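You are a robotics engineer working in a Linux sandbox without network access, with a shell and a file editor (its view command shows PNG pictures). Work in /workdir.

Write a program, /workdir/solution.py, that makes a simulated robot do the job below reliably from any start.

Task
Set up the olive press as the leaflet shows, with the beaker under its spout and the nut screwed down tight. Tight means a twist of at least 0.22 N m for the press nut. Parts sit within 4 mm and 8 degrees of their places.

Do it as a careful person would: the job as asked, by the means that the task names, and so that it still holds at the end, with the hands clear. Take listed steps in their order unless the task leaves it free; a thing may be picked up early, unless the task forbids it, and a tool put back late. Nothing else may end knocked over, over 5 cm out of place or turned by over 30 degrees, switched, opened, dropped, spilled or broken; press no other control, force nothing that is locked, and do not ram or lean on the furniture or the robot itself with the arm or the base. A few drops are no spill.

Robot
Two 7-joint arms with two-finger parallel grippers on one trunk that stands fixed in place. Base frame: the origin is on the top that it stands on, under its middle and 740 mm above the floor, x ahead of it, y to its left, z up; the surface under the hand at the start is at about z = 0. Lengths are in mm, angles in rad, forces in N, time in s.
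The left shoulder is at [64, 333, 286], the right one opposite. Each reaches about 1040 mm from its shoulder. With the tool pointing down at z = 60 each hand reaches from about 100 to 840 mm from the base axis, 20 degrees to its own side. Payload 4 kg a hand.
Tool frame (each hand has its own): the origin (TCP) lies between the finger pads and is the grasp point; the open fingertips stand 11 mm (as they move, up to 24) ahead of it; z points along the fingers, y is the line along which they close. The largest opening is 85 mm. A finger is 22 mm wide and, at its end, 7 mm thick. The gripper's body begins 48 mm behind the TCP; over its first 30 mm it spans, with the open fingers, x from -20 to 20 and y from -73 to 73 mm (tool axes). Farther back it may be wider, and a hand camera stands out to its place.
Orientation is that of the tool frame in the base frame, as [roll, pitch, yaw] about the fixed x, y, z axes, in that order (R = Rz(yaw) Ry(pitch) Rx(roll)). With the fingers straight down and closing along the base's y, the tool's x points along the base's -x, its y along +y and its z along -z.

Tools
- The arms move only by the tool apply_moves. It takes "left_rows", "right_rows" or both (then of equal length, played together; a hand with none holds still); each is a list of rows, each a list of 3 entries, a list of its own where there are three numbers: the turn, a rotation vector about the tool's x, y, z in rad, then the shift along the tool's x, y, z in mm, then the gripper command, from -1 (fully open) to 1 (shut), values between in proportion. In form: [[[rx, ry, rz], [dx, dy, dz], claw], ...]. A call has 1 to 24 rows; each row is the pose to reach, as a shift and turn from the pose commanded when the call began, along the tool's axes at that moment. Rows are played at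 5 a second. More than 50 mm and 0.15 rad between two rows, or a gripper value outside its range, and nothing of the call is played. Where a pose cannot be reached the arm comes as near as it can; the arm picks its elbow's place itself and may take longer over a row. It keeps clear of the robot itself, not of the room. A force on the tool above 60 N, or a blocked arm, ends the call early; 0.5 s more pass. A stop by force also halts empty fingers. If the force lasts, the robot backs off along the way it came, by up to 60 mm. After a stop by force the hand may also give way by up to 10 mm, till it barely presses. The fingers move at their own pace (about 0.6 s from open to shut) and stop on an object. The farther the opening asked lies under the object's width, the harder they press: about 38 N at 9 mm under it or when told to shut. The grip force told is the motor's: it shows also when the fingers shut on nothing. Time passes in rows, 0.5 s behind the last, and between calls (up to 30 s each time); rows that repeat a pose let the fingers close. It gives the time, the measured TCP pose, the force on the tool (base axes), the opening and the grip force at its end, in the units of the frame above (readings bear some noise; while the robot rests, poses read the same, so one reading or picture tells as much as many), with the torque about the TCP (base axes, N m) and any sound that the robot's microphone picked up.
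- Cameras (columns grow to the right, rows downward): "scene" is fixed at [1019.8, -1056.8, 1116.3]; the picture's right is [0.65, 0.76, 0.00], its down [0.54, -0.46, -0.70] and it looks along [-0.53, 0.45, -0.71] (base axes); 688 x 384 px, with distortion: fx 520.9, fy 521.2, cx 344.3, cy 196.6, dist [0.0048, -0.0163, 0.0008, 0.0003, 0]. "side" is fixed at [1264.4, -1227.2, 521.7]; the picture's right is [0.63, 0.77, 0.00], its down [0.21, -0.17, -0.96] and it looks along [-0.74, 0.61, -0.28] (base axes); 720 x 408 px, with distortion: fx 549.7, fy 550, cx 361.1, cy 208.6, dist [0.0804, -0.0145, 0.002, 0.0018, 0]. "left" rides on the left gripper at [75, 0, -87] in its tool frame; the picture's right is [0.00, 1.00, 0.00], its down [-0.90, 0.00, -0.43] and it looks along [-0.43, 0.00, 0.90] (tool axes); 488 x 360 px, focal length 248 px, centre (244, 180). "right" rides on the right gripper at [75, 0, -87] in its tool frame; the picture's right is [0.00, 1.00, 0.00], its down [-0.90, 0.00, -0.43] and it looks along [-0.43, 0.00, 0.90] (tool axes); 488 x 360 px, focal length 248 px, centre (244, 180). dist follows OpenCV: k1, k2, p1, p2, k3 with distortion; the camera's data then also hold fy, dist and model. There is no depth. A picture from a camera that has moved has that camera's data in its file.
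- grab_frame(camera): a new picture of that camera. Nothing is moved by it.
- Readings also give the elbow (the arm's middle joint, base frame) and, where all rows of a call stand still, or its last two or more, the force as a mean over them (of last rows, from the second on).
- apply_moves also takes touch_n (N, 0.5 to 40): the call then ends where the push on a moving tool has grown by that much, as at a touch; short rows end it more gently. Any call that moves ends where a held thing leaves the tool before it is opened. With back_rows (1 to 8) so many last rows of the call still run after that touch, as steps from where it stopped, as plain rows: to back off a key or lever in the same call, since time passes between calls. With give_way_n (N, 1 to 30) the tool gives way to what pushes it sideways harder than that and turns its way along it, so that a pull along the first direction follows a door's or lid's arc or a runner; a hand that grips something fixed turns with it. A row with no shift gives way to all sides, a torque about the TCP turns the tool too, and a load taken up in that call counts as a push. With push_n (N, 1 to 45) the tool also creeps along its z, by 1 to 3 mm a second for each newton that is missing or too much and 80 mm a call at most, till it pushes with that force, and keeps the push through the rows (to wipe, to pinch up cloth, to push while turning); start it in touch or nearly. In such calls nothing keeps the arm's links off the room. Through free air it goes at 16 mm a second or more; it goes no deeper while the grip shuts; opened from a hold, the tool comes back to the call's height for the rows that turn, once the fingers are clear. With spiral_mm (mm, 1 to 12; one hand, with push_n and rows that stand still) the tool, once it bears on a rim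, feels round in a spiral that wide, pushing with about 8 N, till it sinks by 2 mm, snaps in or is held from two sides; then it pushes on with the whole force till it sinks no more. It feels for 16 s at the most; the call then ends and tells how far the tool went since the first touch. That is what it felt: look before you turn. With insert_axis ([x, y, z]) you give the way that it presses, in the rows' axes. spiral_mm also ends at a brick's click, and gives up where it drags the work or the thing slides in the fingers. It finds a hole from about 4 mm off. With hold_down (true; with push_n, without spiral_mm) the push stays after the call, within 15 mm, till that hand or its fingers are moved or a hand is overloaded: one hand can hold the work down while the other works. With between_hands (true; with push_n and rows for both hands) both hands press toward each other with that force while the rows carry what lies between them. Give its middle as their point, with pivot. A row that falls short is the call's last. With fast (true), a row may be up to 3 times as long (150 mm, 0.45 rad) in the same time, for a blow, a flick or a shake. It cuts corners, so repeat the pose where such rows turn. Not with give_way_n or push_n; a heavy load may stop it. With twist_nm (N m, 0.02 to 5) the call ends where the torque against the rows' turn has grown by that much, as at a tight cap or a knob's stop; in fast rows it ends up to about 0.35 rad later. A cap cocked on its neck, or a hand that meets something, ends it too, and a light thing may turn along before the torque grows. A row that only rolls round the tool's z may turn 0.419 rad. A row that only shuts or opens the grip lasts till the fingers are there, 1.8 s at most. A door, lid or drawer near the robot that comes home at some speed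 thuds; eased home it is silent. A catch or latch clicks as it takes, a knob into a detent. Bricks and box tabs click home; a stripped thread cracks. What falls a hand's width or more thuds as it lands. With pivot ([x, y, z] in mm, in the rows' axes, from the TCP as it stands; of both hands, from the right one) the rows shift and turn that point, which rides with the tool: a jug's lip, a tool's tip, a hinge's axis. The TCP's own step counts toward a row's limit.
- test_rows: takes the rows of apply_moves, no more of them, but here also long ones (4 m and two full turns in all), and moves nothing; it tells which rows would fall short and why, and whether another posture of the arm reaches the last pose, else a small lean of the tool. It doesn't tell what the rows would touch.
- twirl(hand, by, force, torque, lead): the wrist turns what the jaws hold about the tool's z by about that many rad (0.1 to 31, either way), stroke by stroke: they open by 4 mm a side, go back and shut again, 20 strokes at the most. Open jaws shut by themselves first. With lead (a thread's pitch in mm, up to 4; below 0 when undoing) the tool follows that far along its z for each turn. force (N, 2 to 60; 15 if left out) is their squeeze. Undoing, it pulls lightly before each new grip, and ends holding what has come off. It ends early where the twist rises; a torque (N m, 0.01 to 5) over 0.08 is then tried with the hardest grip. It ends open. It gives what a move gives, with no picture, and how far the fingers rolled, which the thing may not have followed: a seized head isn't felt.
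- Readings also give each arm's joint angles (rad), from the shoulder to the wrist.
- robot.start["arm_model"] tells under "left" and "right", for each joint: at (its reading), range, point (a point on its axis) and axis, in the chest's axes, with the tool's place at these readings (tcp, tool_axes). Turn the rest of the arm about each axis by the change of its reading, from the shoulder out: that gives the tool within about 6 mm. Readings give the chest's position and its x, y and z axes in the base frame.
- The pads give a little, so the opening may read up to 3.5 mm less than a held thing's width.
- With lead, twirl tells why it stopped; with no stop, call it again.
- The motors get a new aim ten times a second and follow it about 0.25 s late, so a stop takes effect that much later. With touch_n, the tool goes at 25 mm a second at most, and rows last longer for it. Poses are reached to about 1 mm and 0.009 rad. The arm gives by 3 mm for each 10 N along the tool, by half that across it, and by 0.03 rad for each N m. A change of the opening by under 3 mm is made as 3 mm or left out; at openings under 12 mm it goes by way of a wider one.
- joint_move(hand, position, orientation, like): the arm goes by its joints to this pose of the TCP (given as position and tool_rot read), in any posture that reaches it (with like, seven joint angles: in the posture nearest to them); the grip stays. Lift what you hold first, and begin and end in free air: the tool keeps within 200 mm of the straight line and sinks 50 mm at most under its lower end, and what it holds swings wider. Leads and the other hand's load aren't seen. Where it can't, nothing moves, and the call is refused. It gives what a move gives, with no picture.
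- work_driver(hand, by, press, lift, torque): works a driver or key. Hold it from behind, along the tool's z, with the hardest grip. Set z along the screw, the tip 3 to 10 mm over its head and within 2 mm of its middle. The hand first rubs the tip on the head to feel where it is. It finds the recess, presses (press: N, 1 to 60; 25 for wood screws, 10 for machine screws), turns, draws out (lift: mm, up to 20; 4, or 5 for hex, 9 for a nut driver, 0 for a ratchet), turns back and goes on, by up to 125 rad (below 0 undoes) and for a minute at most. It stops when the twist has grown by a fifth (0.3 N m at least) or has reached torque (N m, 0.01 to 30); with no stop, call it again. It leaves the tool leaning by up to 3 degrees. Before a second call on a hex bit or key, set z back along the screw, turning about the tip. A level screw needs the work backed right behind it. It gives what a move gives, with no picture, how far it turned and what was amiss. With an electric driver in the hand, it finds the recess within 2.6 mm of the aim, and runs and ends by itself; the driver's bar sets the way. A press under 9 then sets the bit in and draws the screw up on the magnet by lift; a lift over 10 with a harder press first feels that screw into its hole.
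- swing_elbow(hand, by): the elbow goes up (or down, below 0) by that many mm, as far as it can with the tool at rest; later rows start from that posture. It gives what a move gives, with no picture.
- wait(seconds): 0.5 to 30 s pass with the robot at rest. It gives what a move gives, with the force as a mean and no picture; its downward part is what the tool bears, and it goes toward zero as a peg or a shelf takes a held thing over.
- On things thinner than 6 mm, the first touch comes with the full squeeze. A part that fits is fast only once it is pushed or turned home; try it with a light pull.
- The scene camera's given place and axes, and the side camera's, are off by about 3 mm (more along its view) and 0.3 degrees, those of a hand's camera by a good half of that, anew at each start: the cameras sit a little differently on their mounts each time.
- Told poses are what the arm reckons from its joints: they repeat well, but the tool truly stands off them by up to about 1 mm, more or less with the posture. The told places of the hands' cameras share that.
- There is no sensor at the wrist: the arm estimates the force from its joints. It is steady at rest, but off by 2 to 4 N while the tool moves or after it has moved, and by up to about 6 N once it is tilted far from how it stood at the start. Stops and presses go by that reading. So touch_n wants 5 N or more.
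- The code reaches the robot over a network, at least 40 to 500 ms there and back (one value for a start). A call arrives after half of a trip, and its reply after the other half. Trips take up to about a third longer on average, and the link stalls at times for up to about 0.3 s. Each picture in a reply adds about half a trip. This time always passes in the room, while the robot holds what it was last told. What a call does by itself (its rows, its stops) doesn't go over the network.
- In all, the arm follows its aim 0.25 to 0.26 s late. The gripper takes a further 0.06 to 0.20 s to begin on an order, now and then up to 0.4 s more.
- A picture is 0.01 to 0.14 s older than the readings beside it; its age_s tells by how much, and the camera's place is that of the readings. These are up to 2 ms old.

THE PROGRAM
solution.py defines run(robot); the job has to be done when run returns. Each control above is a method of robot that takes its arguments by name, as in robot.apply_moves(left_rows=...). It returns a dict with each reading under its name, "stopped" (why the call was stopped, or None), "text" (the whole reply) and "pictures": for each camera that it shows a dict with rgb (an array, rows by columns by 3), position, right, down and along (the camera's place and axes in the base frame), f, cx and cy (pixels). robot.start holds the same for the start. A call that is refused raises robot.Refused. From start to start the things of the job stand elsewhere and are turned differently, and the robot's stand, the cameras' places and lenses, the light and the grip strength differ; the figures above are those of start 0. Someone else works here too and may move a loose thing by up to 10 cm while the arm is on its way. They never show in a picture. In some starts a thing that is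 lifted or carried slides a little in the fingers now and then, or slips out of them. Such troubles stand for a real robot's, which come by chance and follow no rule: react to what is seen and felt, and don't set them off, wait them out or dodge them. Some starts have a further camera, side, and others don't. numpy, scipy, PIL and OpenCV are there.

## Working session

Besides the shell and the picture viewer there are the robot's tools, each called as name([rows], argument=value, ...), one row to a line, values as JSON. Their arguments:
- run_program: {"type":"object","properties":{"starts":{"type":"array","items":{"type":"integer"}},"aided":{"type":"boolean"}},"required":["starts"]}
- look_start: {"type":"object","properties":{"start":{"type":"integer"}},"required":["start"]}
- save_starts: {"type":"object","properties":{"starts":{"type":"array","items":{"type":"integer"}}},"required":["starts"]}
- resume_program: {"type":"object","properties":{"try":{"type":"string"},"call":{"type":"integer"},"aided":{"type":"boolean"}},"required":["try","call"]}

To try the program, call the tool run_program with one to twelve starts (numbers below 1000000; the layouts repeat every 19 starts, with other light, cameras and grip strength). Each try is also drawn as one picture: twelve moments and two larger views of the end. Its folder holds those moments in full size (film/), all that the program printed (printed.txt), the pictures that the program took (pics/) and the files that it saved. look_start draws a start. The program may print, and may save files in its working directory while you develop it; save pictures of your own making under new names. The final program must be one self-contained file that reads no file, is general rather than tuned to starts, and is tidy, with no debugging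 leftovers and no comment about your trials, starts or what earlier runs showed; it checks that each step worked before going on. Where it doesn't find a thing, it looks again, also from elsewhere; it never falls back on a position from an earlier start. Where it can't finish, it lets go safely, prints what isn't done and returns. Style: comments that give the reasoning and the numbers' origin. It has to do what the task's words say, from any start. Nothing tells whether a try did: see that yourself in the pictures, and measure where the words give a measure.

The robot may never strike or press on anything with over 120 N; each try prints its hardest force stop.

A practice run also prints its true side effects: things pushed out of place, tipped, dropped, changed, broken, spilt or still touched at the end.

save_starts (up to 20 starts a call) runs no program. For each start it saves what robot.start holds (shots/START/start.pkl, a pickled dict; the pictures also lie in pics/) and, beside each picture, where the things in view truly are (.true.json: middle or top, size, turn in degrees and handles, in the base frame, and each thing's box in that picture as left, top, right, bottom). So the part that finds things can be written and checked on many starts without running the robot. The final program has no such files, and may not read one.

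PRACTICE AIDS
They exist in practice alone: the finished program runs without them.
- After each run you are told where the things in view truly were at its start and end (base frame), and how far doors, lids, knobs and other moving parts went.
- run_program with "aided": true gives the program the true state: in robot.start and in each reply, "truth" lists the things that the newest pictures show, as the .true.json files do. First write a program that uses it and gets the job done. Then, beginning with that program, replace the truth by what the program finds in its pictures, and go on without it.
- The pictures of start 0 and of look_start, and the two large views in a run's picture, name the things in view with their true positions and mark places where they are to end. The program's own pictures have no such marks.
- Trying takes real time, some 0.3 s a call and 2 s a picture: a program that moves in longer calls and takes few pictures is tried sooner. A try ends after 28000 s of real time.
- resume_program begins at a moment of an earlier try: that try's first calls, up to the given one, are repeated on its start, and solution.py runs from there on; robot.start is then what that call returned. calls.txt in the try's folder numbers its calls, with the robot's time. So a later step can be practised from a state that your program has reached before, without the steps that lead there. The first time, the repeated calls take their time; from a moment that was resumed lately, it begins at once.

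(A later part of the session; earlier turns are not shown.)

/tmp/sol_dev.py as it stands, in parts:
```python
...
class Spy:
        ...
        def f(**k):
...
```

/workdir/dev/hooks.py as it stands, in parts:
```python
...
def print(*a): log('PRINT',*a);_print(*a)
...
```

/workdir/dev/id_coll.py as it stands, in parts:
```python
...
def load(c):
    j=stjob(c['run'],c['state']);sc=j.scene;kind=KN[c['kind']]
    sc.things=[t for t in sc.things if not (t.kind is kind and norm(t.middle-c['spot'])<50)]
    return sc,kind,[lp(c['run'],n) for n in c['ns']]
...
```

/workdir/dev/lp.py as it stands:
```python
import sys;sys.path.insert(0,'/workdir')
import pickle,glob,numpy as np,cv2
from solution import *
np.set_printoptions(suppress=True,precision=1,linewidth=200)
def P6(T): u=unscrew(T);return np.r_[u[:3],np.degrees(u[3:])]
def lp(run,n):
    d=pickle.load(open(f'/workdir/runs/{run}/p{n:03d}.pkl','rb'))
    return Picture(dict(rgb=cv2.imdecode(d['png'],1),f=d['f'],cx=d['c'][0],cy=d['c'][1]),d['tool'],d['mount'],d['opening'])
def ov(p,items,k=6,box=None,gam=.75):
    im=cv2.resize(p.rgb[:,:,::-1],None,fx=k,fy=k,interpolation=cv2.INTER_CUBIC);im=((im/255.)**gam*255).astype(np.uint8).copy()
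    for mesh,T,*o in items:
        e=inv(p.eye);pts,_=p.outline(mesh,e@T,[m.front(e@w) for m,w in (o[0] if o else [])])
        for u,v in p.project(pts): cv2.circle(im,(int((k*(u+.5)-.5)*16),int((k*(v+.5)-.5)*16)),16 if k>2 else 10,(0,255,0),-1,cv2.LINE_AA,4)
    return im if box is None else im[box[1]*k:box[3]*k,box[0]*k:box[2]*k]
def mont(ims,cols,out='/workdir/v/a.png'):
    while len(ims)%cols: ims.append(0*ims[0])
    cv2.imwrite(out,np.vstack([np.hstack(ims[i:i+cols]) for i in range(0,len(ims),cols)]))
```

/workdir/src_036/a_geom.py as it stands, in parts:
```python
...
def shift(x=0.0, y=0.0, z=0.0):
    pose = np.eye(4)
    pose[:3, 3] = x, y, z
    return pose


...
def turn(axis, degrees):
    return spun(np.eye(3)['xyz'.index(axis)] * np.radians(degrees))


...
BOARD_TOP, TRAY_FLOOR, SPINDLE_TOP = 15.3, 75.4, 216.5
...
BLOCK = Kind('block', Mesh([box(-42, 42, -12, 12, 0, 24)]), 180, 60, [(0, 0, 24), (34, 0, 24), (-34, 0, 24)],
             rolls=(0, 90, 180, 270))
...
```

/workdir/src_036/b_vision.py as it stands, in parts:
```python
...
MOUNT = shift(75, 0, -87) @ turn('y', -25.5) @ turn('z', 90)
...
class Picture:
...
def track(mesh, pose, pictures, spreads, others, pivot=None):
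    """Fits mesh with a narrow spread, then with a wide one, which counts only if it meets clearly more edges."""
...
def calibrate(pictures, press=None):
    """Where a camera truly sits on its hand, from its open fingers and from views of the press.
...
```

View /workdir/runs/036_start91/film.png

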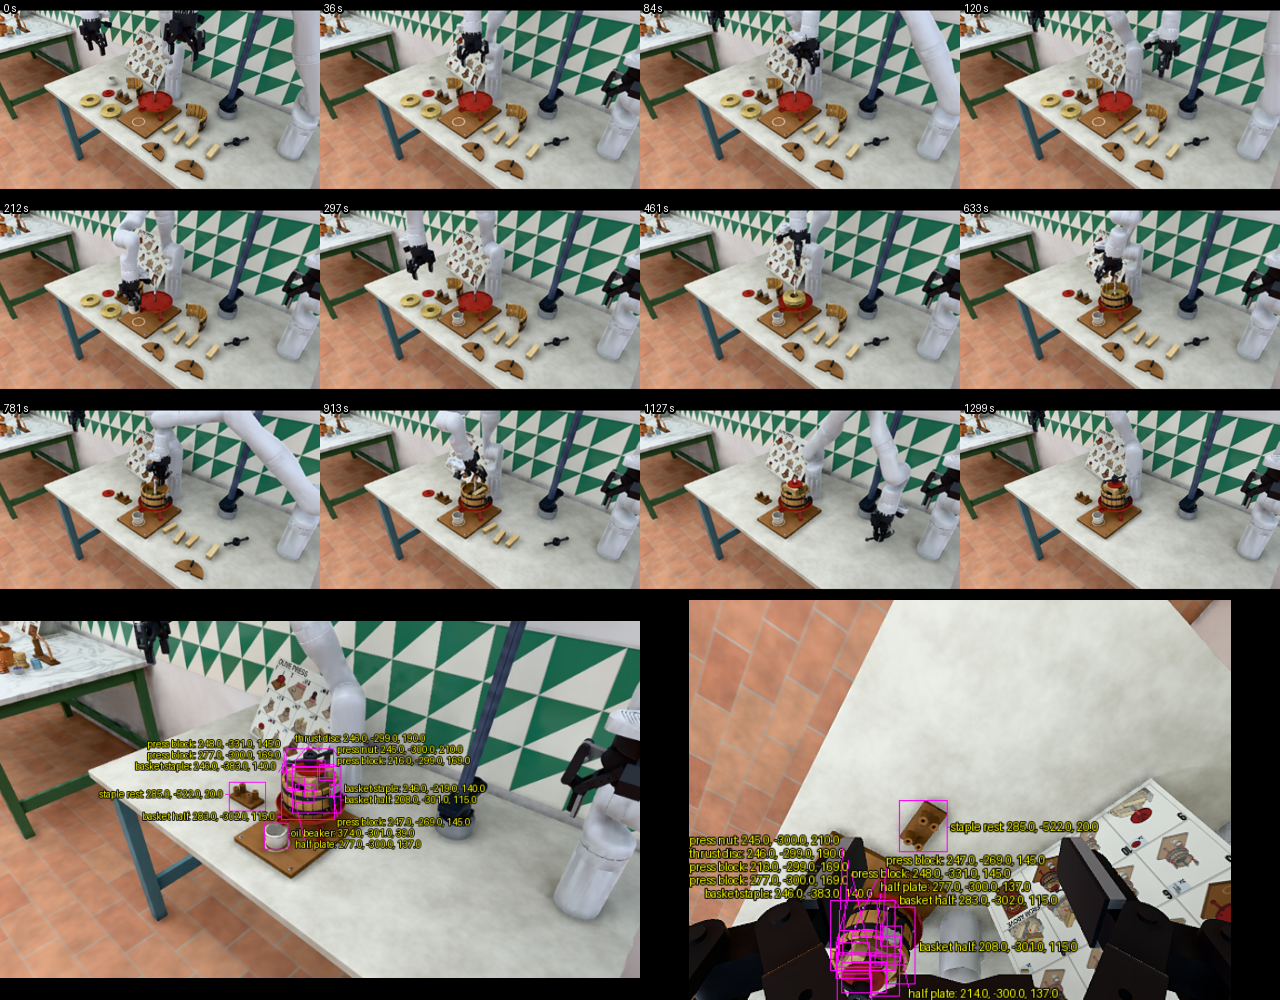

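run_program(starts=[92,93,94,95,96,97])

```text
start 92: the program ran to its end; ended at 1589 s after 967 calls; force stops 0; side effects: none; picture: runs/037_start92/film.png
truly, at the start (base frame, mm): oil beaker middle [176.0, -724.0, 23.0], turned 92.0 degrees; filled press mat middle [425.0, -510.0, 12.0], turned 105.0 degrees; filled press mat middle [422.0, -683.0, 12.0], turned 117.0 degrees; basket half middle [200.0, -539.0, 40.0], turned 73.0 degrees; basket staple middle [310.0, -504.0, 37.0], turned 96.0 degrees; half plate middle [423.0, -105.0, 16.0], turned 93.0 degrees; basket half middle [134.0, -74.0, 40.0], turned 69.0 degrees; basket staple middle [304.0, -448.0, 37.0], turned 96.0 degrees; half plate middle [434.0, 43.0, 16.0], turned 100.0 degrees; press block middle [299.0, -144.0, 12.0], turned 106.0 degrees; press block middle [308.0, -91.0, 12.0], turned 91.0 degrees; press block middle [292.0, -10.0, 12.0], turned 86.0 degrees; press block middle [320.0, 38.0, 12.0], turned 97.0 degrees; thrust disc middle [282.0, -696.0, 9.0], turned 94.0 degrees; press nut middle [274.0, 106.0, 11.0], turned 171.0 degrees; staple rest middle [307.0, -476.0, 20.0], turned 96.0 degrees
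truly, at the end (base frame, mm): oil beaker middle [373.0, -299.0, 39.0], turned 59.0 degrees; filled press mat middle [245.0, -300.0, 110.0], turned 121.0 degrees; filled press mat middle [246.0, -299.0, 87.0], turned 69.0 degrees; basket half middle [282.0, -300.0, 115.0], turned -90.0 degrees; basket staple middle [244.0, -217.0, 140.0], turned -90.0 degrees; half plate middle [214.0, -300.0, 137.0], turned 90.0 degrees; basket half middle [207.0, -299.0, 115.0], turned 90.0 degrees; basket staple middle [244.0, -381.0, 140.0], turned 89.0 degrees; half plate middle [276.0, -300.0, 137.0], turned -89.0 degrees; press block middle [246.0, -331.0, 145.0], turned 90.0 degrees; press block middle [214.0, -300.0, 169.0], turned -179.0 degrees; press block middle [276.0, -300.0, 169.0], turned 100.0 degrees; press block middle [246.0, -269.0, 145.0], turned 90.0 degrees; thrust disc middle [245.0, -300.0, 190.0], turned -115.0 degrees; press nut middle [245.0, -300.0, 210.0], turned -25.0 degrees
Setback: the right arm did not arrive (stopped in row 5 (right hand): the held thing left the tool; the commanded pose is now the measured one).
Setback: the beaker is not where it was put.
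Setback: the fingers did not close on the block.
Setback: the right arm did not arrive (stopped in row 9 (right hand): the held thing left the tool; the commanded pose is now the measured one).
The press is set up and its nut is tight.

start 93: the program ran to its end; ended at 1949 s after 1199 calls; force stops 0; side effects: none; picture: runs/037_start93/film.png
truly, at the start (base frame, mm): oil beaker middle [179.0, -700.0, 23.0], turned 81.0 degrees; filled press mat middle [437.0, -497.0, 12.0], turned 99.0 degrees; filled press mat middle [413.0, -711.0, 12.0], turned 110.0 degrees; basket half middle [189.0, -525.0, 40.0], turned 91.0 degrees; basket staple middle [303.0, -570.0, 37.0], turned 82.0 degrees; half plate middle [455.0, -95.0, 16.0], turned 73.0 degrees; basket half middle [143.0, -48.0, 40.0], turned 63.0 degrees; basket staple middle [311.0, -515.0, 37.0], turned 82.0 degrees; half plate middle [438.0, 71.0, 16.0], turned 84.0 degrees; press block middle [351.0, -143.0, 12.0], turned 93.0 degrees; press block middle [275.0, -75.0, 12.0], turned 86.0 degrees; press block middle [287.0, -9.0, 12.0], turned 88.0 degrees; press block middle [325.0, 38.0, 12.0], turned 84.0 degrees; thrust disc middle [276.0, -724.0, 9.0], turned 79.0 degrees; press nut middle [147.0, 126.0, 11.0], turned 159.0 degrees; leaflet middle [35.0, -674.0, 133.0], turned 90.0 degrees
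truly, at the end (base frame, mm): oil beaker middle [374.0, -300.0, 39.0], turned -53.0 degrees; filled press mat middle [247.0, -301.0, 110.0], turned 115.0 degrees; filled press mat middle [246.0, -300.0, 87.0], turned 64.0 degrees; basket half middle [282.0, -301.0, 115.0], turned -90.0 degrees; basket staple middle [245.0, -219.0, 140.0], turned -88.0 degrees; half plate middle [214.0, -300.0, 137.0], turned 90.0 degrees; basket half middle [208.0, -302.0, 115.0], turned 90.0 degrees; basket staple middle [246.0, -384.0, 140.0], turned -89.0 degrees; half plate middle [276.0, -300.0, 137.0], turned -90.0 degrees; press block middle [246.0, -269.0, 145.0], turned 90.0 degrees; press block middle [247.0, -331.0, 145.0], turned 90.0 degrees; press block middle [277.0, -299.0, 169.0], turned -180.0 degrees; press block middle [215.0, -300.0, 169.0], turned -180.0 degrees; thrust disc middle [245.0, -301.0, 190.0], turned 108.0 degrees; press nut middle [245.0, -300.0, 210.0], turned 159.0 degrees; staple rest middle [292.0, -556.0, 20.0], turned 70.0 degrees
Setback: the left arm did not arrive (stopped in row 7 (left hand): the held thing left the tool; the commanded pose is now the measured one).
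Setback: the right arm did not arrive (stopped in row 7 (right hand): the held thing left the tool; the commanded pose is now the measured one).
Setback: the right arm did not arrive (stopped in row 5 (right hand): the held thing left the tool; the commanded pose is now the measured one).
Setback: the right arm did not arrive (stopped in row 5 (right hand): the held thing left the tool; the commanded pose is now the measured one).
Setback: the right arm did not arrive (stopped in row 10 (right hand): the held thing left the tool; the commanded pose is now the measured one).
The press is set up and its nut is tight.

start 94: the program ran to its end; ended at 1181 s after 739 calls; force stops 0; side effects: none; picture: runs/037_start94/film.png
truly, at the start (base frame, mm): oil beaker middle [194.0, -757.0, 23.0], turned 65.0 degrees; filled press mat middle [443.0, -569.0, 12.0], turned 93.0 degrees; filled press mat middle [440.0, -715.0, 12.0], turned 94.0 degrees; basket half middle [201.0, -591.0, 40.0], turned 78.0 degrees; basket staple middle [314.0, -593.0, 37.0], turned 92.0 degrees; half plate middle [431.0, -133.0, 16.0], turned 88.0 degrees; basket half middle [118.0, -127.0, 40.0], turned 109.0 degrees; basket staple middle [312.0, -537.0, 37.0], turned 92.0 degrees; half plate middle [443.0, 24.0, 16.0], turned 89.0 degrees; press block middle [339.0, -178.0, 12.0], turned 100.0 degrees; press block middle [268.0, -118.0, 12.0], turned 95.0 degrees; press block middle [309.0, -67.0, 12.0], turned 91.0 degrees; press block middle [312.0, 13.0, 12.0], turned 76.0 degrees; thrust disc middle [291.0, -771.0, 9.0], turned 87.0 degrees; press nut middle [166.0, 42.0, 11.0], turned -171.0 degrees; staple rest middle [313.0, -565.0, 20.0], turned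 92.0 degrees
truly, at the end (base frame, mm): oil beaker middle [374.0, -350.0, 39.0], turned -128.0 degrees; filled press mat middle [247.0, -349.0, 87.0], turned 47.0 degrees; filled press mat middle [246.0, -348.0, 110.0], turned 35.0 degrees; basket half middle [207.0, -351.0, 115.0], turned 90.0 degrees; basket staple middle [245.0, -432.0, 140.0], turned 93.0 degrees; half plate middle [276.0, -349.0, 137.0], turned -89.0 degrees; basket half middle [283.0, -349.0, 115.0], turned -90.0 degrees; basket staple middle [246.0, -268.0, 140.0], turned 96.0 degrees; half plate middle [214.0, -350.0, 137.0], turned 90.0 degrees; press block middle [246.0, -381.0, 145.0], turned 90.0 degrees; press block middle [213.0, -349.0, 169.0], turned 1.0 degrees; press block middle [276.0, -348.0, 169.0], turned -179.0 degrees; press block middle [247.0, -319.0, 145.0], turned 90.0 degrees; thrust disc middle [245.0, -350.0, 190.0], turned -62.0 degrees; press nut middle [245.0, -350.0, 210.0], turned 149.0 degrees; staple rest middle [312.0, -564.0, 20.0], turned 92.0 degrees
The press is set up and its nut is tight.

start 95: the program ran to its end; ended at 1585 s after 986 calls; force stops 0; side effects: none; picture: runs/037_start95/film.png
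truly, at the start (base frame, mm): oil beaker middle [157.0, -734.0, 23.0], turned 96.0 degrees; filled press mat middle [413.0, -501.0, 12.0], turned 94.0 degrees; filled press mat middle [419.0, -711.0, 12.0], turned 91.0 degrees; basket half middle [174.0, -525.0, 40.0], turned 78.0 degrees; basket staple middle [299.0, -530.0, 37.0], turned 88.0 degrees; half plate middle [450.0, -103.0, 16.0], turned 102.0 degrees; basket half middle [139.0, -81.0, 40.0], turned 78.0 degrees; basket staple middle [301.0, -474.0, 37.0], turned 88.0 degrees; half plate middle [463.0, 68.0, 16.0], turned 90.0 degrees; press block middle [261.0, -149.0, 12.0], turned 90.0 degrees; press block middle [293.0, -98.0, 12.0], turned 101.0 degrees; press block middle [259.0, -23.0, 12.0], turned 72.0 degrees; press block middle [320.0, 36.0, 12.0], turned 90.0 degrees; thrust disc middle [283.0, -729.0, 9.0], turned 103.0 degrees; press nut middle [291.0, 111.0, 11.0], turned -150.0 degrees; staple rest middle [300.0, -502.0, 20.0], turned 88.0 degrees
truly, at the end (base frame, mm): oil beaker middle [374.0, -300.0, 39.0], turned 96.0 degrees; filled press mat middle [246.0, -302.0, 110.0], turned 111.0 degrees; filled press mat middle [247.0, -300.0, 87.0], turned -47.0 degrees; basket half middle [283.0, -302.0, 115.0], turned -90.0 degrees; basket staple middle [246.0, -220.0, 140.0], turned -90.0 degrees; half plate middle [214.0, -301.0, 137.0], turned 90.0 degrees; basket half middle [208.0, -302.0, 115.0], turned 89.0 degrees; basket staple middle [244.0, -384.0, 140.0], turned -89.0 degrees; half plate middle [276.0, -300.0, 137.0], turned -90.0 degrees; press block middle [277.0, -300.0, 169.0], turned 179.0 degrees; press block middle [248.0, -332.0, 145.0], turned 90.0 degrees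; press block middle [246.0, -269.0, 145.0], turned 90.0 degrees; press block middle [215.0, -301.0, 169.0], turned -180.0 degrees; thrust disc middle [246.0, -300.0, 190.0], turned -92.0 degrees; press nut middle [245.0, -300.0, 210.0], turned 154.0 degrees
Setback: the mat has slid too far for the hand to get in with it.
Setback: the right arm did not arrive (stopped in row 7 (right hand): the held thing left the tool; the commanded pose is now the measured one).
The press is set up and its nut is tight.

start 96: the program ran to its end; ended at 1562 s after 779 calls; force stops 0; side effects: none; picture: runs/037_start96/film.png
truly, at the start (base frame, mm): oil beaker middle [183.0, -697.0, 23.0], turned 90.0 degrees; filled press mat middle [428.0, -511.0, 12.0], turned 106.0 degrees; filled press mat middle [439.0, -688.0, 12.0], turned 97.0 degrees; basket half middle [206.0, -525.0, 40.0], turned 91.0 degrees; basket staple middle [302.0, -522.0, 37.0], turned 105.0 degrees; half plate middle [466.0, -98.0, 16.0], turned 97.0 degrees; basket half middle [155.0, -71.0, 40.0], turned 93.0 degrees; basket staple middle [288.0, -467.0, 37.0], turned 105.0 degrees; half plate middle [445.0, 58.0, 16.0], turned 85.0 degrees; press block middle [335.0, -157.0, 12.0], turned 80.0 degrees; press block middle [309.0, -80.0, 12.0], turned 86.0 degrees; press block middle [325.0, -18.0, 12.0], turned 93.0 degrees; press block middle [269.0, 41.0, 12.0], turned 111.0 degrees; thrust disc middle [279.0, -705.0, 9.0], turned 83.0 degrees; press nut middle [286.0, 148.0, 11.0], turned 172.0 degrees; staple rest middle [295.0, -495.0, 20.0], turned 105.0 degrees
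truly, at the end (base frame, mm): oil beaker middle [374.0, -300.0, 39.0], turned 90.0 degrees; filled press mat middle [245.0, -301.0, 110.0], turned 123.0 degrees; filled press mat middle [245.0, -300.0, 87.0], turned 35.0 degrees; basket half middle [282.0, -301.0, 115.0], turned -90.0 degrees; basket staple middle [246.0, -219.0, 140.0], turned -92.0 degrees; half plate middle [214.0, -299.0, 137.0], turned 90.0 degrees; basket half middle [207.0, -300.0, 115.0], turned 89.0 degrees; basket staple middle [244.0, -383.0, 140.0], turned -92.0 degrees; half plate middle [276.0, -300.0, 137.0], turned -90.0 degrees; press block middle [276.0, -300.0, 169.0], turned -180.0 degrees; press block middle [214.0, -300.0, 169.0], turned 180.0 degrees; press block middle [246.0, -332.0, 145.0], turned 90.0 degrees; press block middle [245.0, -269.0, 145.0], turned 90.0 degrees; thrust disc middle [244.0, -300.0, 190.0], turned 84.0 degrees; press nut middle [245.0, -300.0, 210.0], turned -19.0 degrees
Setback: the left arm did not arrive (stopped in row 4 (left hand): the held thing left the tool; the commanded pose is now the measured one).
The press is set up and its nut is tight.

start 97: the program ran to its end; ended at 1512 s after 931 calls; force stops 0; side effects: none; picture: runs/037_start97/film.png
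truly, at the start (base frame, mm): oil beaker middle [183.0, -680.0, 23.0], turned 94.0 degrees; filled press mat middle [427.0, -505.0, 12.0], turned 91.0 degrees; filled press mat middle [425.0, -668.0, 12.0], turned 108.0 degrees; basket half middle [216.0, -516.0, 40.0], turned 84.0 degrees; basket staple middle [310.0, -533.0, 37.0], turned 91.0 degrees; half plate middle [431.0, -98.0, 16.0], turned 80.0 degrees; basket half middle [185.0, -45.0, 40.0], turned 67.0 degrees; basket staple middle [309.0, -477.0, 37.0], turned 91.0 degrees; half plate middle [423.0, 73.0, 16.0], turned 94.0 degrees; press block middle [316.0, -136.0, 12.0], turned 112.0 degrees; press block middle [311.0, -69.0, 12.0], turned 96.0 degrees; press block middle [329.0, -23.0, 12.0], turned 92.0 degrees; press block middle [320.0, 24.0, 12.0], turned 88.0 degrees; thrust disc middle [287.0, -696.0, 9.0], turned 70.0 degrees; press nut middle [299.0, 106.0, 11.0], turned 165.0 degrees; staple rest middle [310.0, -505.0, 20.0], turned 91.0 degrees
truly, at the end (base frame, mm): oil beaker middle [373.0, -301.0, 39.0], turned 71.0 degrees; filled press mat middle [246.0, -300.0, 87.0], turned 105.0 degrees; filled press mat middle [243.0, -300.0, 110.0], turned 61.0 degrees; basket half middle [282.0, -302.0, 115.0], turned -90.0 degrees; basket staple middle [244.0, -218.0, 140.0], turned -91.0 degrees; half plate middle [214.0, -299.0, 137.0], turned 90.0 degrees; basket half middle [208.0, -300.0, 115.0], turned 90.0 degrees; basket staple middle [244.0, -384.0, 140.0], turned 88.0 degrees; half plate middle [276.0, -300.0, 137.0], turned -90.0 degrees; press block middle [246.0, -269.0, 145.0], turned 90.0 degrees; press block middle [214.0, -299.0, 169.0], turned 0.0 degrees; press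 block middle [275.0, -298.0, 169.0], turned -179.0 degrees; press block middle [247.0, -332.0, 145.0], turned -90.0 degrees; thrust disc middle [245.0, -301.0, 190.0], turned -154.0 degrees; press nut middle [245.0, -300.0, 210.0], turned 162.0 degrees
Setback: the right arm did not arrive (stopped in row 1 (right hand): the held thing left the tool; the commanded pose is now the measured one).
Setback: the right arm did not arrive (stopped in row 9 (right hand): the held thing left the tool; the commanded pose is now the measured one).
The press is set up and its nut is tight.
```

```bash
cd /workdir; cmp solution.py solution_036.py && echo same; ls runs/037_start92/film; ls runs/037_start92/pics | tail -8; tail -5 runs/037_start92/calls.txt
```

```text
same
00_0s.png
01_49s.png
02_83s.png
03_137s.png
04_241s.png
05_374s.png
06_520s.png
07_718s.png
08_886s.png
09_1104s.png
10_1297s.png
11_1589s.png
958_right.json
958_right.png
967_right.json
967_right.png
973_right.json
973_right.png
980_right.json
980_right.png
963 1580.4 s apply_moves
964 1582.8 s apply_moves
965 1584.5 s apply_moves
966 1587.7 s joint_move
967 1589.1 s apply_moves
```

View /workdir/runs/037_start92/film.png

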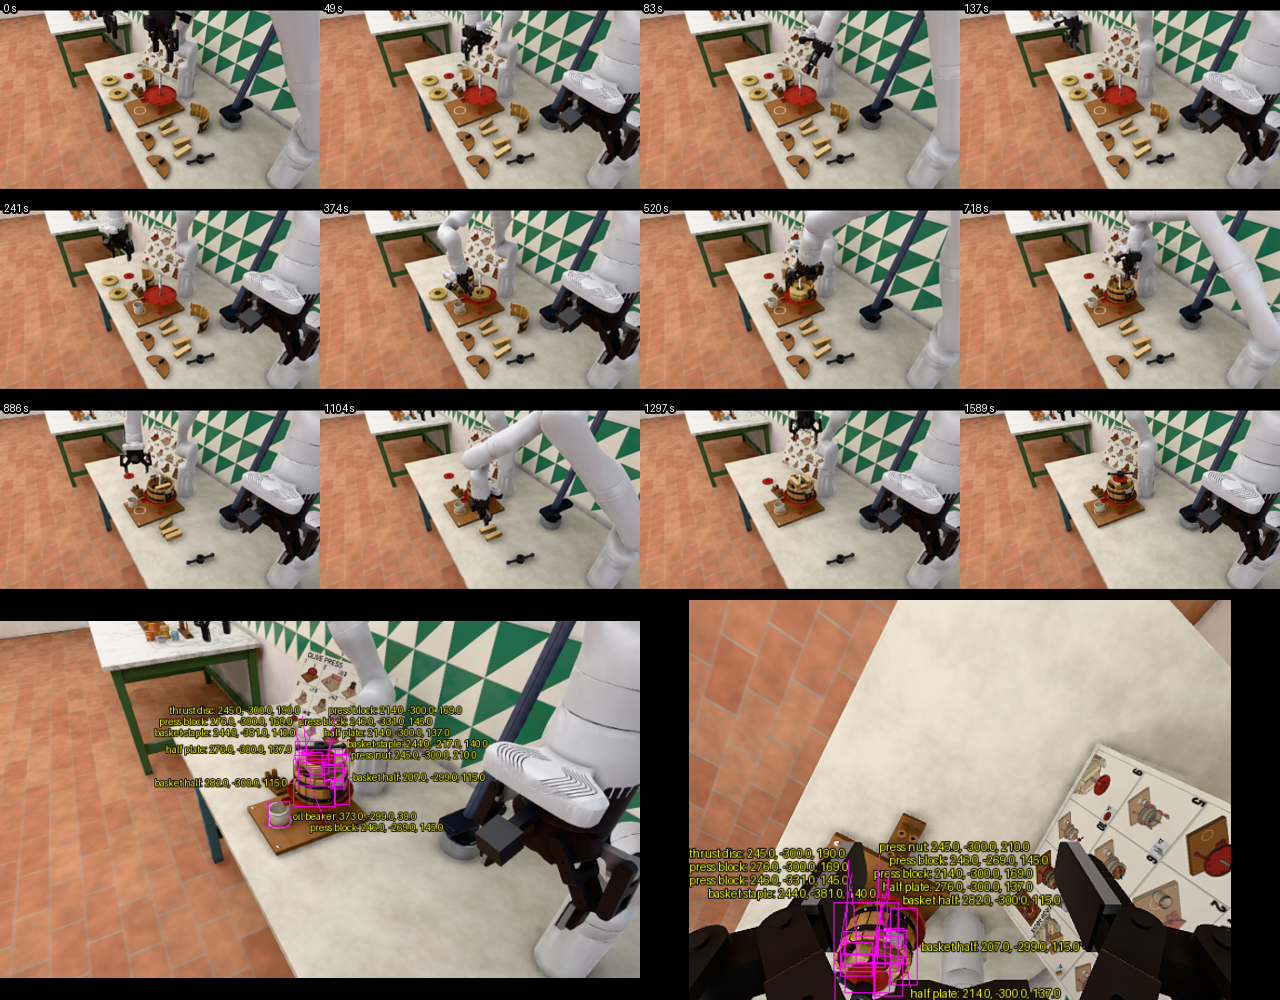

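```bash
cd /workdir; python3 - <<'EOF'
import cv2,numpy as np,glob
r='runs/037_start92'
ims=[cv2.resize(cv2.imread(f'{r}/pics/{n}_right.png'),None,fx=1.4,fy=1.4,interpolation=cv2.INTER_CUBIC) for n in (967,973,980)]
fs=sorted(glob.glob(r+'/pics/*.png'));print([f.split('/')[-1][:-4] for f in fs])
ims=[((i/255.)**.75*255).astype(np.uint8) for i in ims]
cv2.imwrite('v/s92_end.png',np.hstack(ims))
F=sorted(glob.glob(r+'/film/*.png'));print(cv2.imread(F[0]).shape)
c=[cv2.resize(cv2.imread(f)[110:290,200:440],None,fx=2,fy=2,interpolation=cv2.INTER_CUBIC) for f in F[3:12]]
cv2.imwrite('v/s92_film.png',np.vstack([np.hstack(c[i:i+3]) for i in (0,3,6)]))
EOF
```

```text
['000_left', '000_right', '000_scene', '000_side', '003_right', '006_left', '024_right', '031_right', '040_right', '048_right', '067_left', '075_left', '085_left', '095_left', '1011_right', '1017_right', '101_left', '1024_right', '106_left', '118_right', '124_right', '130_right', '136_right', '143_right', '150_right', '156_right', '161_right', '168_right', '174_right', '181_right', '195_left', '202_left', '205_left', '209_left', '217_left', '227_right', '234_right', '239_right', '244_right', '251_right', '256_right', '264_right', '276_right', '282_right', '289_right', '293_right', '297_right', '305_right', '310_right', '317_right', '329_right', '342_left', '348_left', '353_left', '356_left', '363_left', '376_right', '383_right', '391_right', '396_right', '403_right', '408_right', '414_right', '424_right', '427_right', '434_right', '443_right', '449_right', '452_right', '455_right', '463_right', '473_left', '479_left', '483_left', '488_left', '496_left', '512_right', '518_right', '525_right', '529_right', '537_right', '543_right', '549_right', '553_right', '557_right', '565_right', '570_right', '576_right', '582_right',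 '587_right', '595_right', '602_right', '609_right', '615_right', '621_right', '627_right', '641_right', '647_right', '653_right', '659_right', '666_right', '670_right', '674_right', '681_right', '688_right', '695_right', '699_right', '703_right', '710_right', '722_left', '732_left', '737_left', '743_left', '749_left', '759_left', '765_left', '770_left', '774_left', '781_left', '787_left', '793_left', '798_left', '801_left', '808_left', '822_right', '828_right', '834_right', '842_right', '849_right', '857_right', '866_right', '873_right', '880_right', '888_right', '894_right', '900_right', '910_right', '917_right', '923_right', '926_right', '933_right', '942_right', '948_right', '955_right', '958_right', '967_right', '973_right', '980_right']
(400, 640, 3)
```

View /workdir/v/s92_end.png

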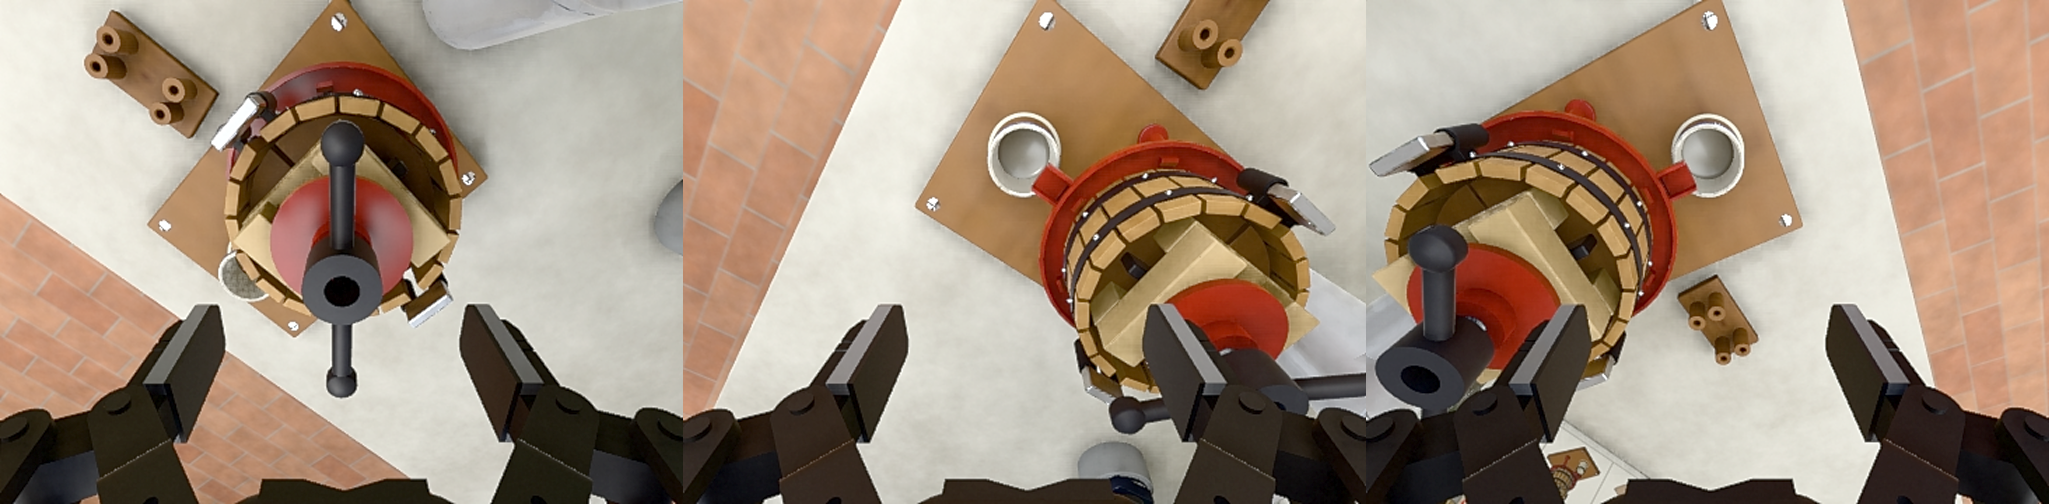

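View /workdir/v/s92_film.png

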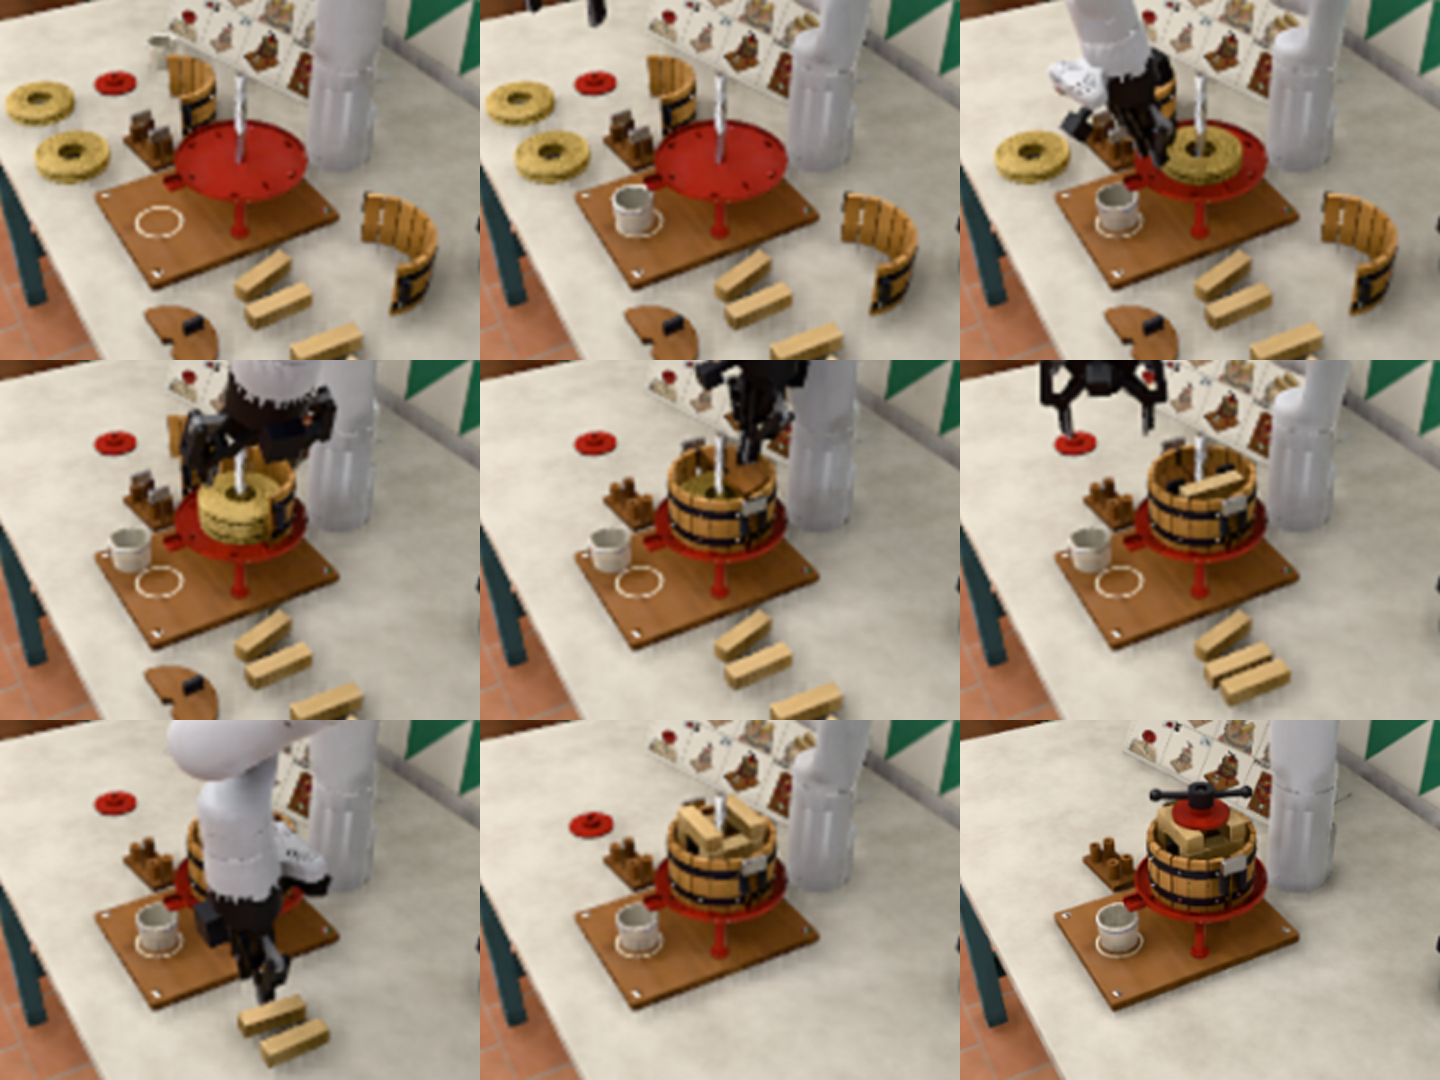

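```bash
cd /workdir; export OMP_NUM_THREADS=1 PYTHONPATH=$PYTHONPATH:dev; cat runs/037_start92/pics/244_right.json; echo; grep -n grab runs/037_start92/calls.txt | awk '$2>230 && $2<560' | tr '\n' ';'; python3 - <<'EOF'
import cv2,numpy as np,glob
r='runs/037_start92'
ns=['227_right','234_right','239_right','244_right','251_right','256_right','264_right','276_right','282_right','289_right','293_right','297_right','305_right','310_right','317_right','329_right','342_left','348_left','353_left','363_left']
ims=[]
for n in ns:
    i=cv2.imread(f'{r}/pics/{n}.png');i=((i/255.)**.75*255).astype(np.uint8).copy();i=cv2.resize(i,None,fx=.8,fy=.8,interpolation=cv2.INTER_AREA);cv2.putText(i,n,(5,20),0,.7,(255,0,0),2);ims.append(i)
cv2.imwrite('v/s92_b.png',np.vstack([np.hstack(ims[i:i+5]) for i in range(0,20,5)]))
EOF
```

```text
{"position": [362.5, -341.7, 158.1], "right": [-0.6526, -0.7577, -0.0027], "down": [-0.4943, 0.4231, 0.7594], "along": [-0.5743, 0.497, -0.6506], "f": 248.5, "cx": 244.0, "cy": 180.0, "age_s": 0.114}
145:145 230.3 s grab_frame;152:152 238.5 s grab_frame;164:164 259.7 s grab_frame;170:170 270.4 s grab_frame;173:173 273.4 s grab_frame;177:177 281.6 s grab_frame;184:184 290.4 s grab_frame;193:193 305.7 s grab_frame;199:199 317.1 s grab_frame;204:204 326.5 s grab_frame;208:208 337.8 s grab_frame;215:215 348.1 s grab_frame;220:220 352.4 s grab_frame;227:227 360.6 s grab_frame;238:238 377.8 s grab_frame;244:244 386.2 s grab_frame;250:250 397.1 s grab_frame;254:254 404.5 s grab_frame;258:258 414.7 s grab_frame;265:265 424.5 s grab_frame;270:270 428.9 s grab_frame;277:277 437.3 s grab_frame;288:288 453.4 s grab_frame;300:300 477.6 s grab_frame;306:306 486.9 s grab_frame;310:310 493.4 s grab_frame;313:313 501.2 s grab_frame;320:320 511.1 s grab_frame;332:332 538.7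 s grab_frame;338:338 548.1 s grab_frame;
```

View /workdir/v/s92_b.png

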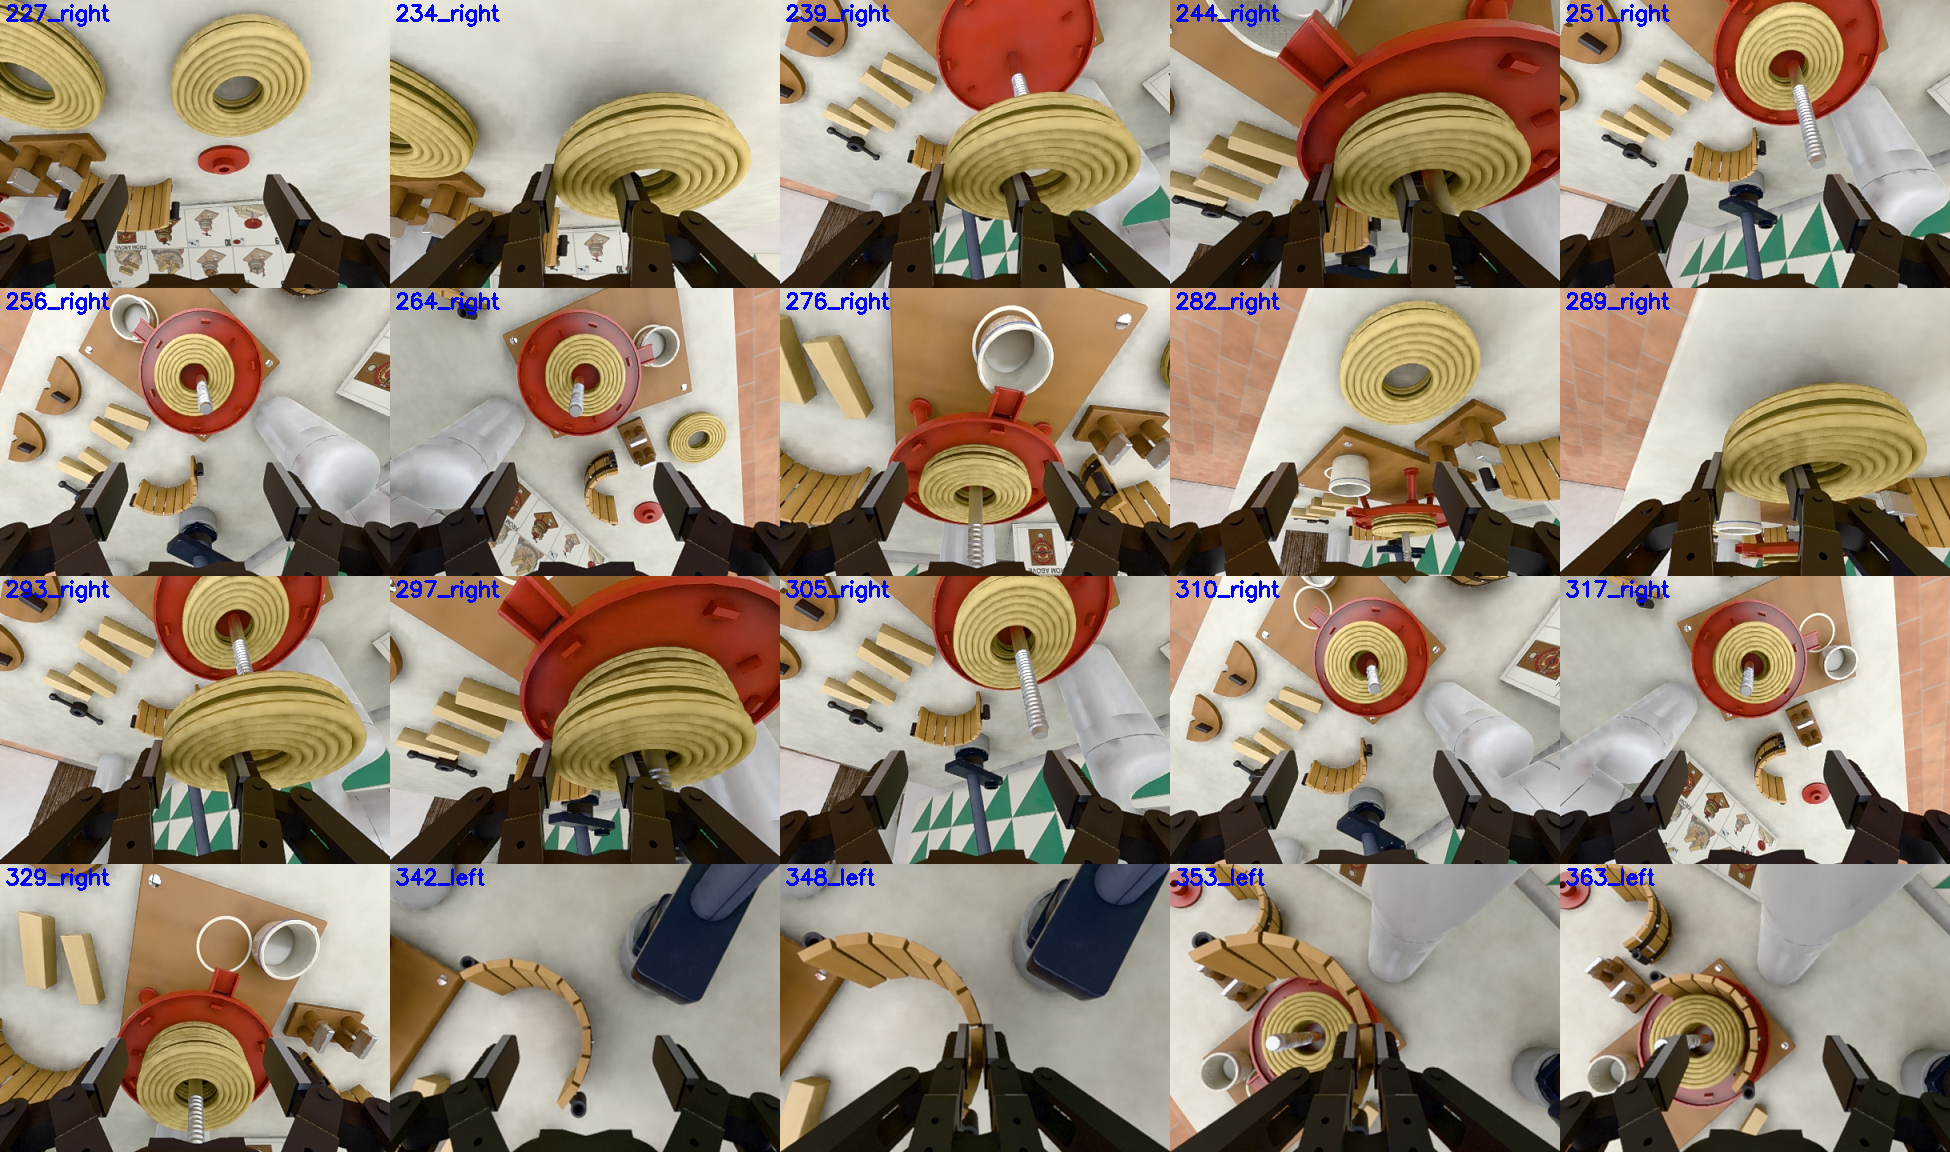

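```bash
cd /workdir; export OMP_NUM_THREADS=1 PYTHONPATH=$PYTHONPATH:dev; for n in 276 282; do cat runs/037_start92/pics/${n}_right.json; echo; done; sed -n 238,245p runs/037_start92/calls.txt; cat > dev/cp.py <<'EOF'
from lp import *
import json
def cp(run,name,opening=85.3,mount=None):
    d=json.load(open(f'/workdir/runs/{run}/pics/{name}.json'));E=np.eye(4);E[:3,:3]=np.array([d['right'],d['down'],d['along']]).T;E[:3,3]=d['position']
    E[:3,:3]=Rotation.from_matrix(E[:3,:3]).as_matrix()
    rgb=cv2.imread(f'/workdir/runs/{run}/pics/{name}.png')[:,:,::-1].copy()
    return Picture(dict(rgb=rgb,f=d['f'],cx=d['cx'],cy=d['cy']),E@inv(MOUNT),MOUNT if mount is None else mount,opening)
EOF
python3 - <<'EOF'
from cp import *
run='037_start92'
for n in ('276_right','282_right'): print(n,cp(run,n).tool[:3,3])
press=shift(245,-300)
m,seen,sh=calibrate([cp(run,n) for n in ('031_right','040_right','048_right')],press);print(P6(seen),sh)
P=[cp(run,n,mount=m) for n in ('888_right','894_right','900_right','866_right','873_right','880_right')]
for x in (31,-31):
    T=seen@shift(x,0,TRAY_FLOOR+82)@turn('z',90)
    o=[(BLOCK.mesh,seen@shift(-x,0,TRAY_FLOOR+82)@turn('z',90))]
    T2,s=track(BLOCK.mesh,T,P,[(1,1,.4,.4,.4,1),(5,5,2.5,2.5,2.5,10)],o);print(x,P6(inv(T)@T2),s)
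EOF
```

```text
{"position": [422.0, -259.9, 205.9], "right": [0.2257, -0.9742, -0.0045], "down": [-0.7418, -0.1749, 0.6475], "along": [-0.6315, -0.1428, -0.7621], "f": 248.5, "cx": 244.0, "cy": 180.0, "age_s": 0.103}
{"position": [516.3, -586.9, 148.8], "right": [-0.8366, -0.5479, 0.0004], "down": [-0.3115, 0.4761, 0.8225], "along": [-0.4508, 0.6879, -0.5689], "f": 248.5, "cx": 244.0, "cy": 180.0, "age_s": 0.119}
238 377.8 s grab_frame
239 378.9 s test_rows
240 380.9 s apply_moves
241 382.8 s apply_moves
242 384.9 s joint_move
243 386.1 s wait
244 386.2 s grab_frame
245 387.6 s apply_moves
276_right [ 329.6 -281.   141. ]
282_right [ 456.9 -496.3  110.6]
[ 244.8 -300.6   -0.8    0.    -0.1    0. ] 0.9549100968188106
31 [-0.8 -0.5  0.   0.1  0.1 -0.1] 0.8972222222222223
-31 [-0.3  0.   0.   0.2  0.1  0.6] 0.9398280802292264
```

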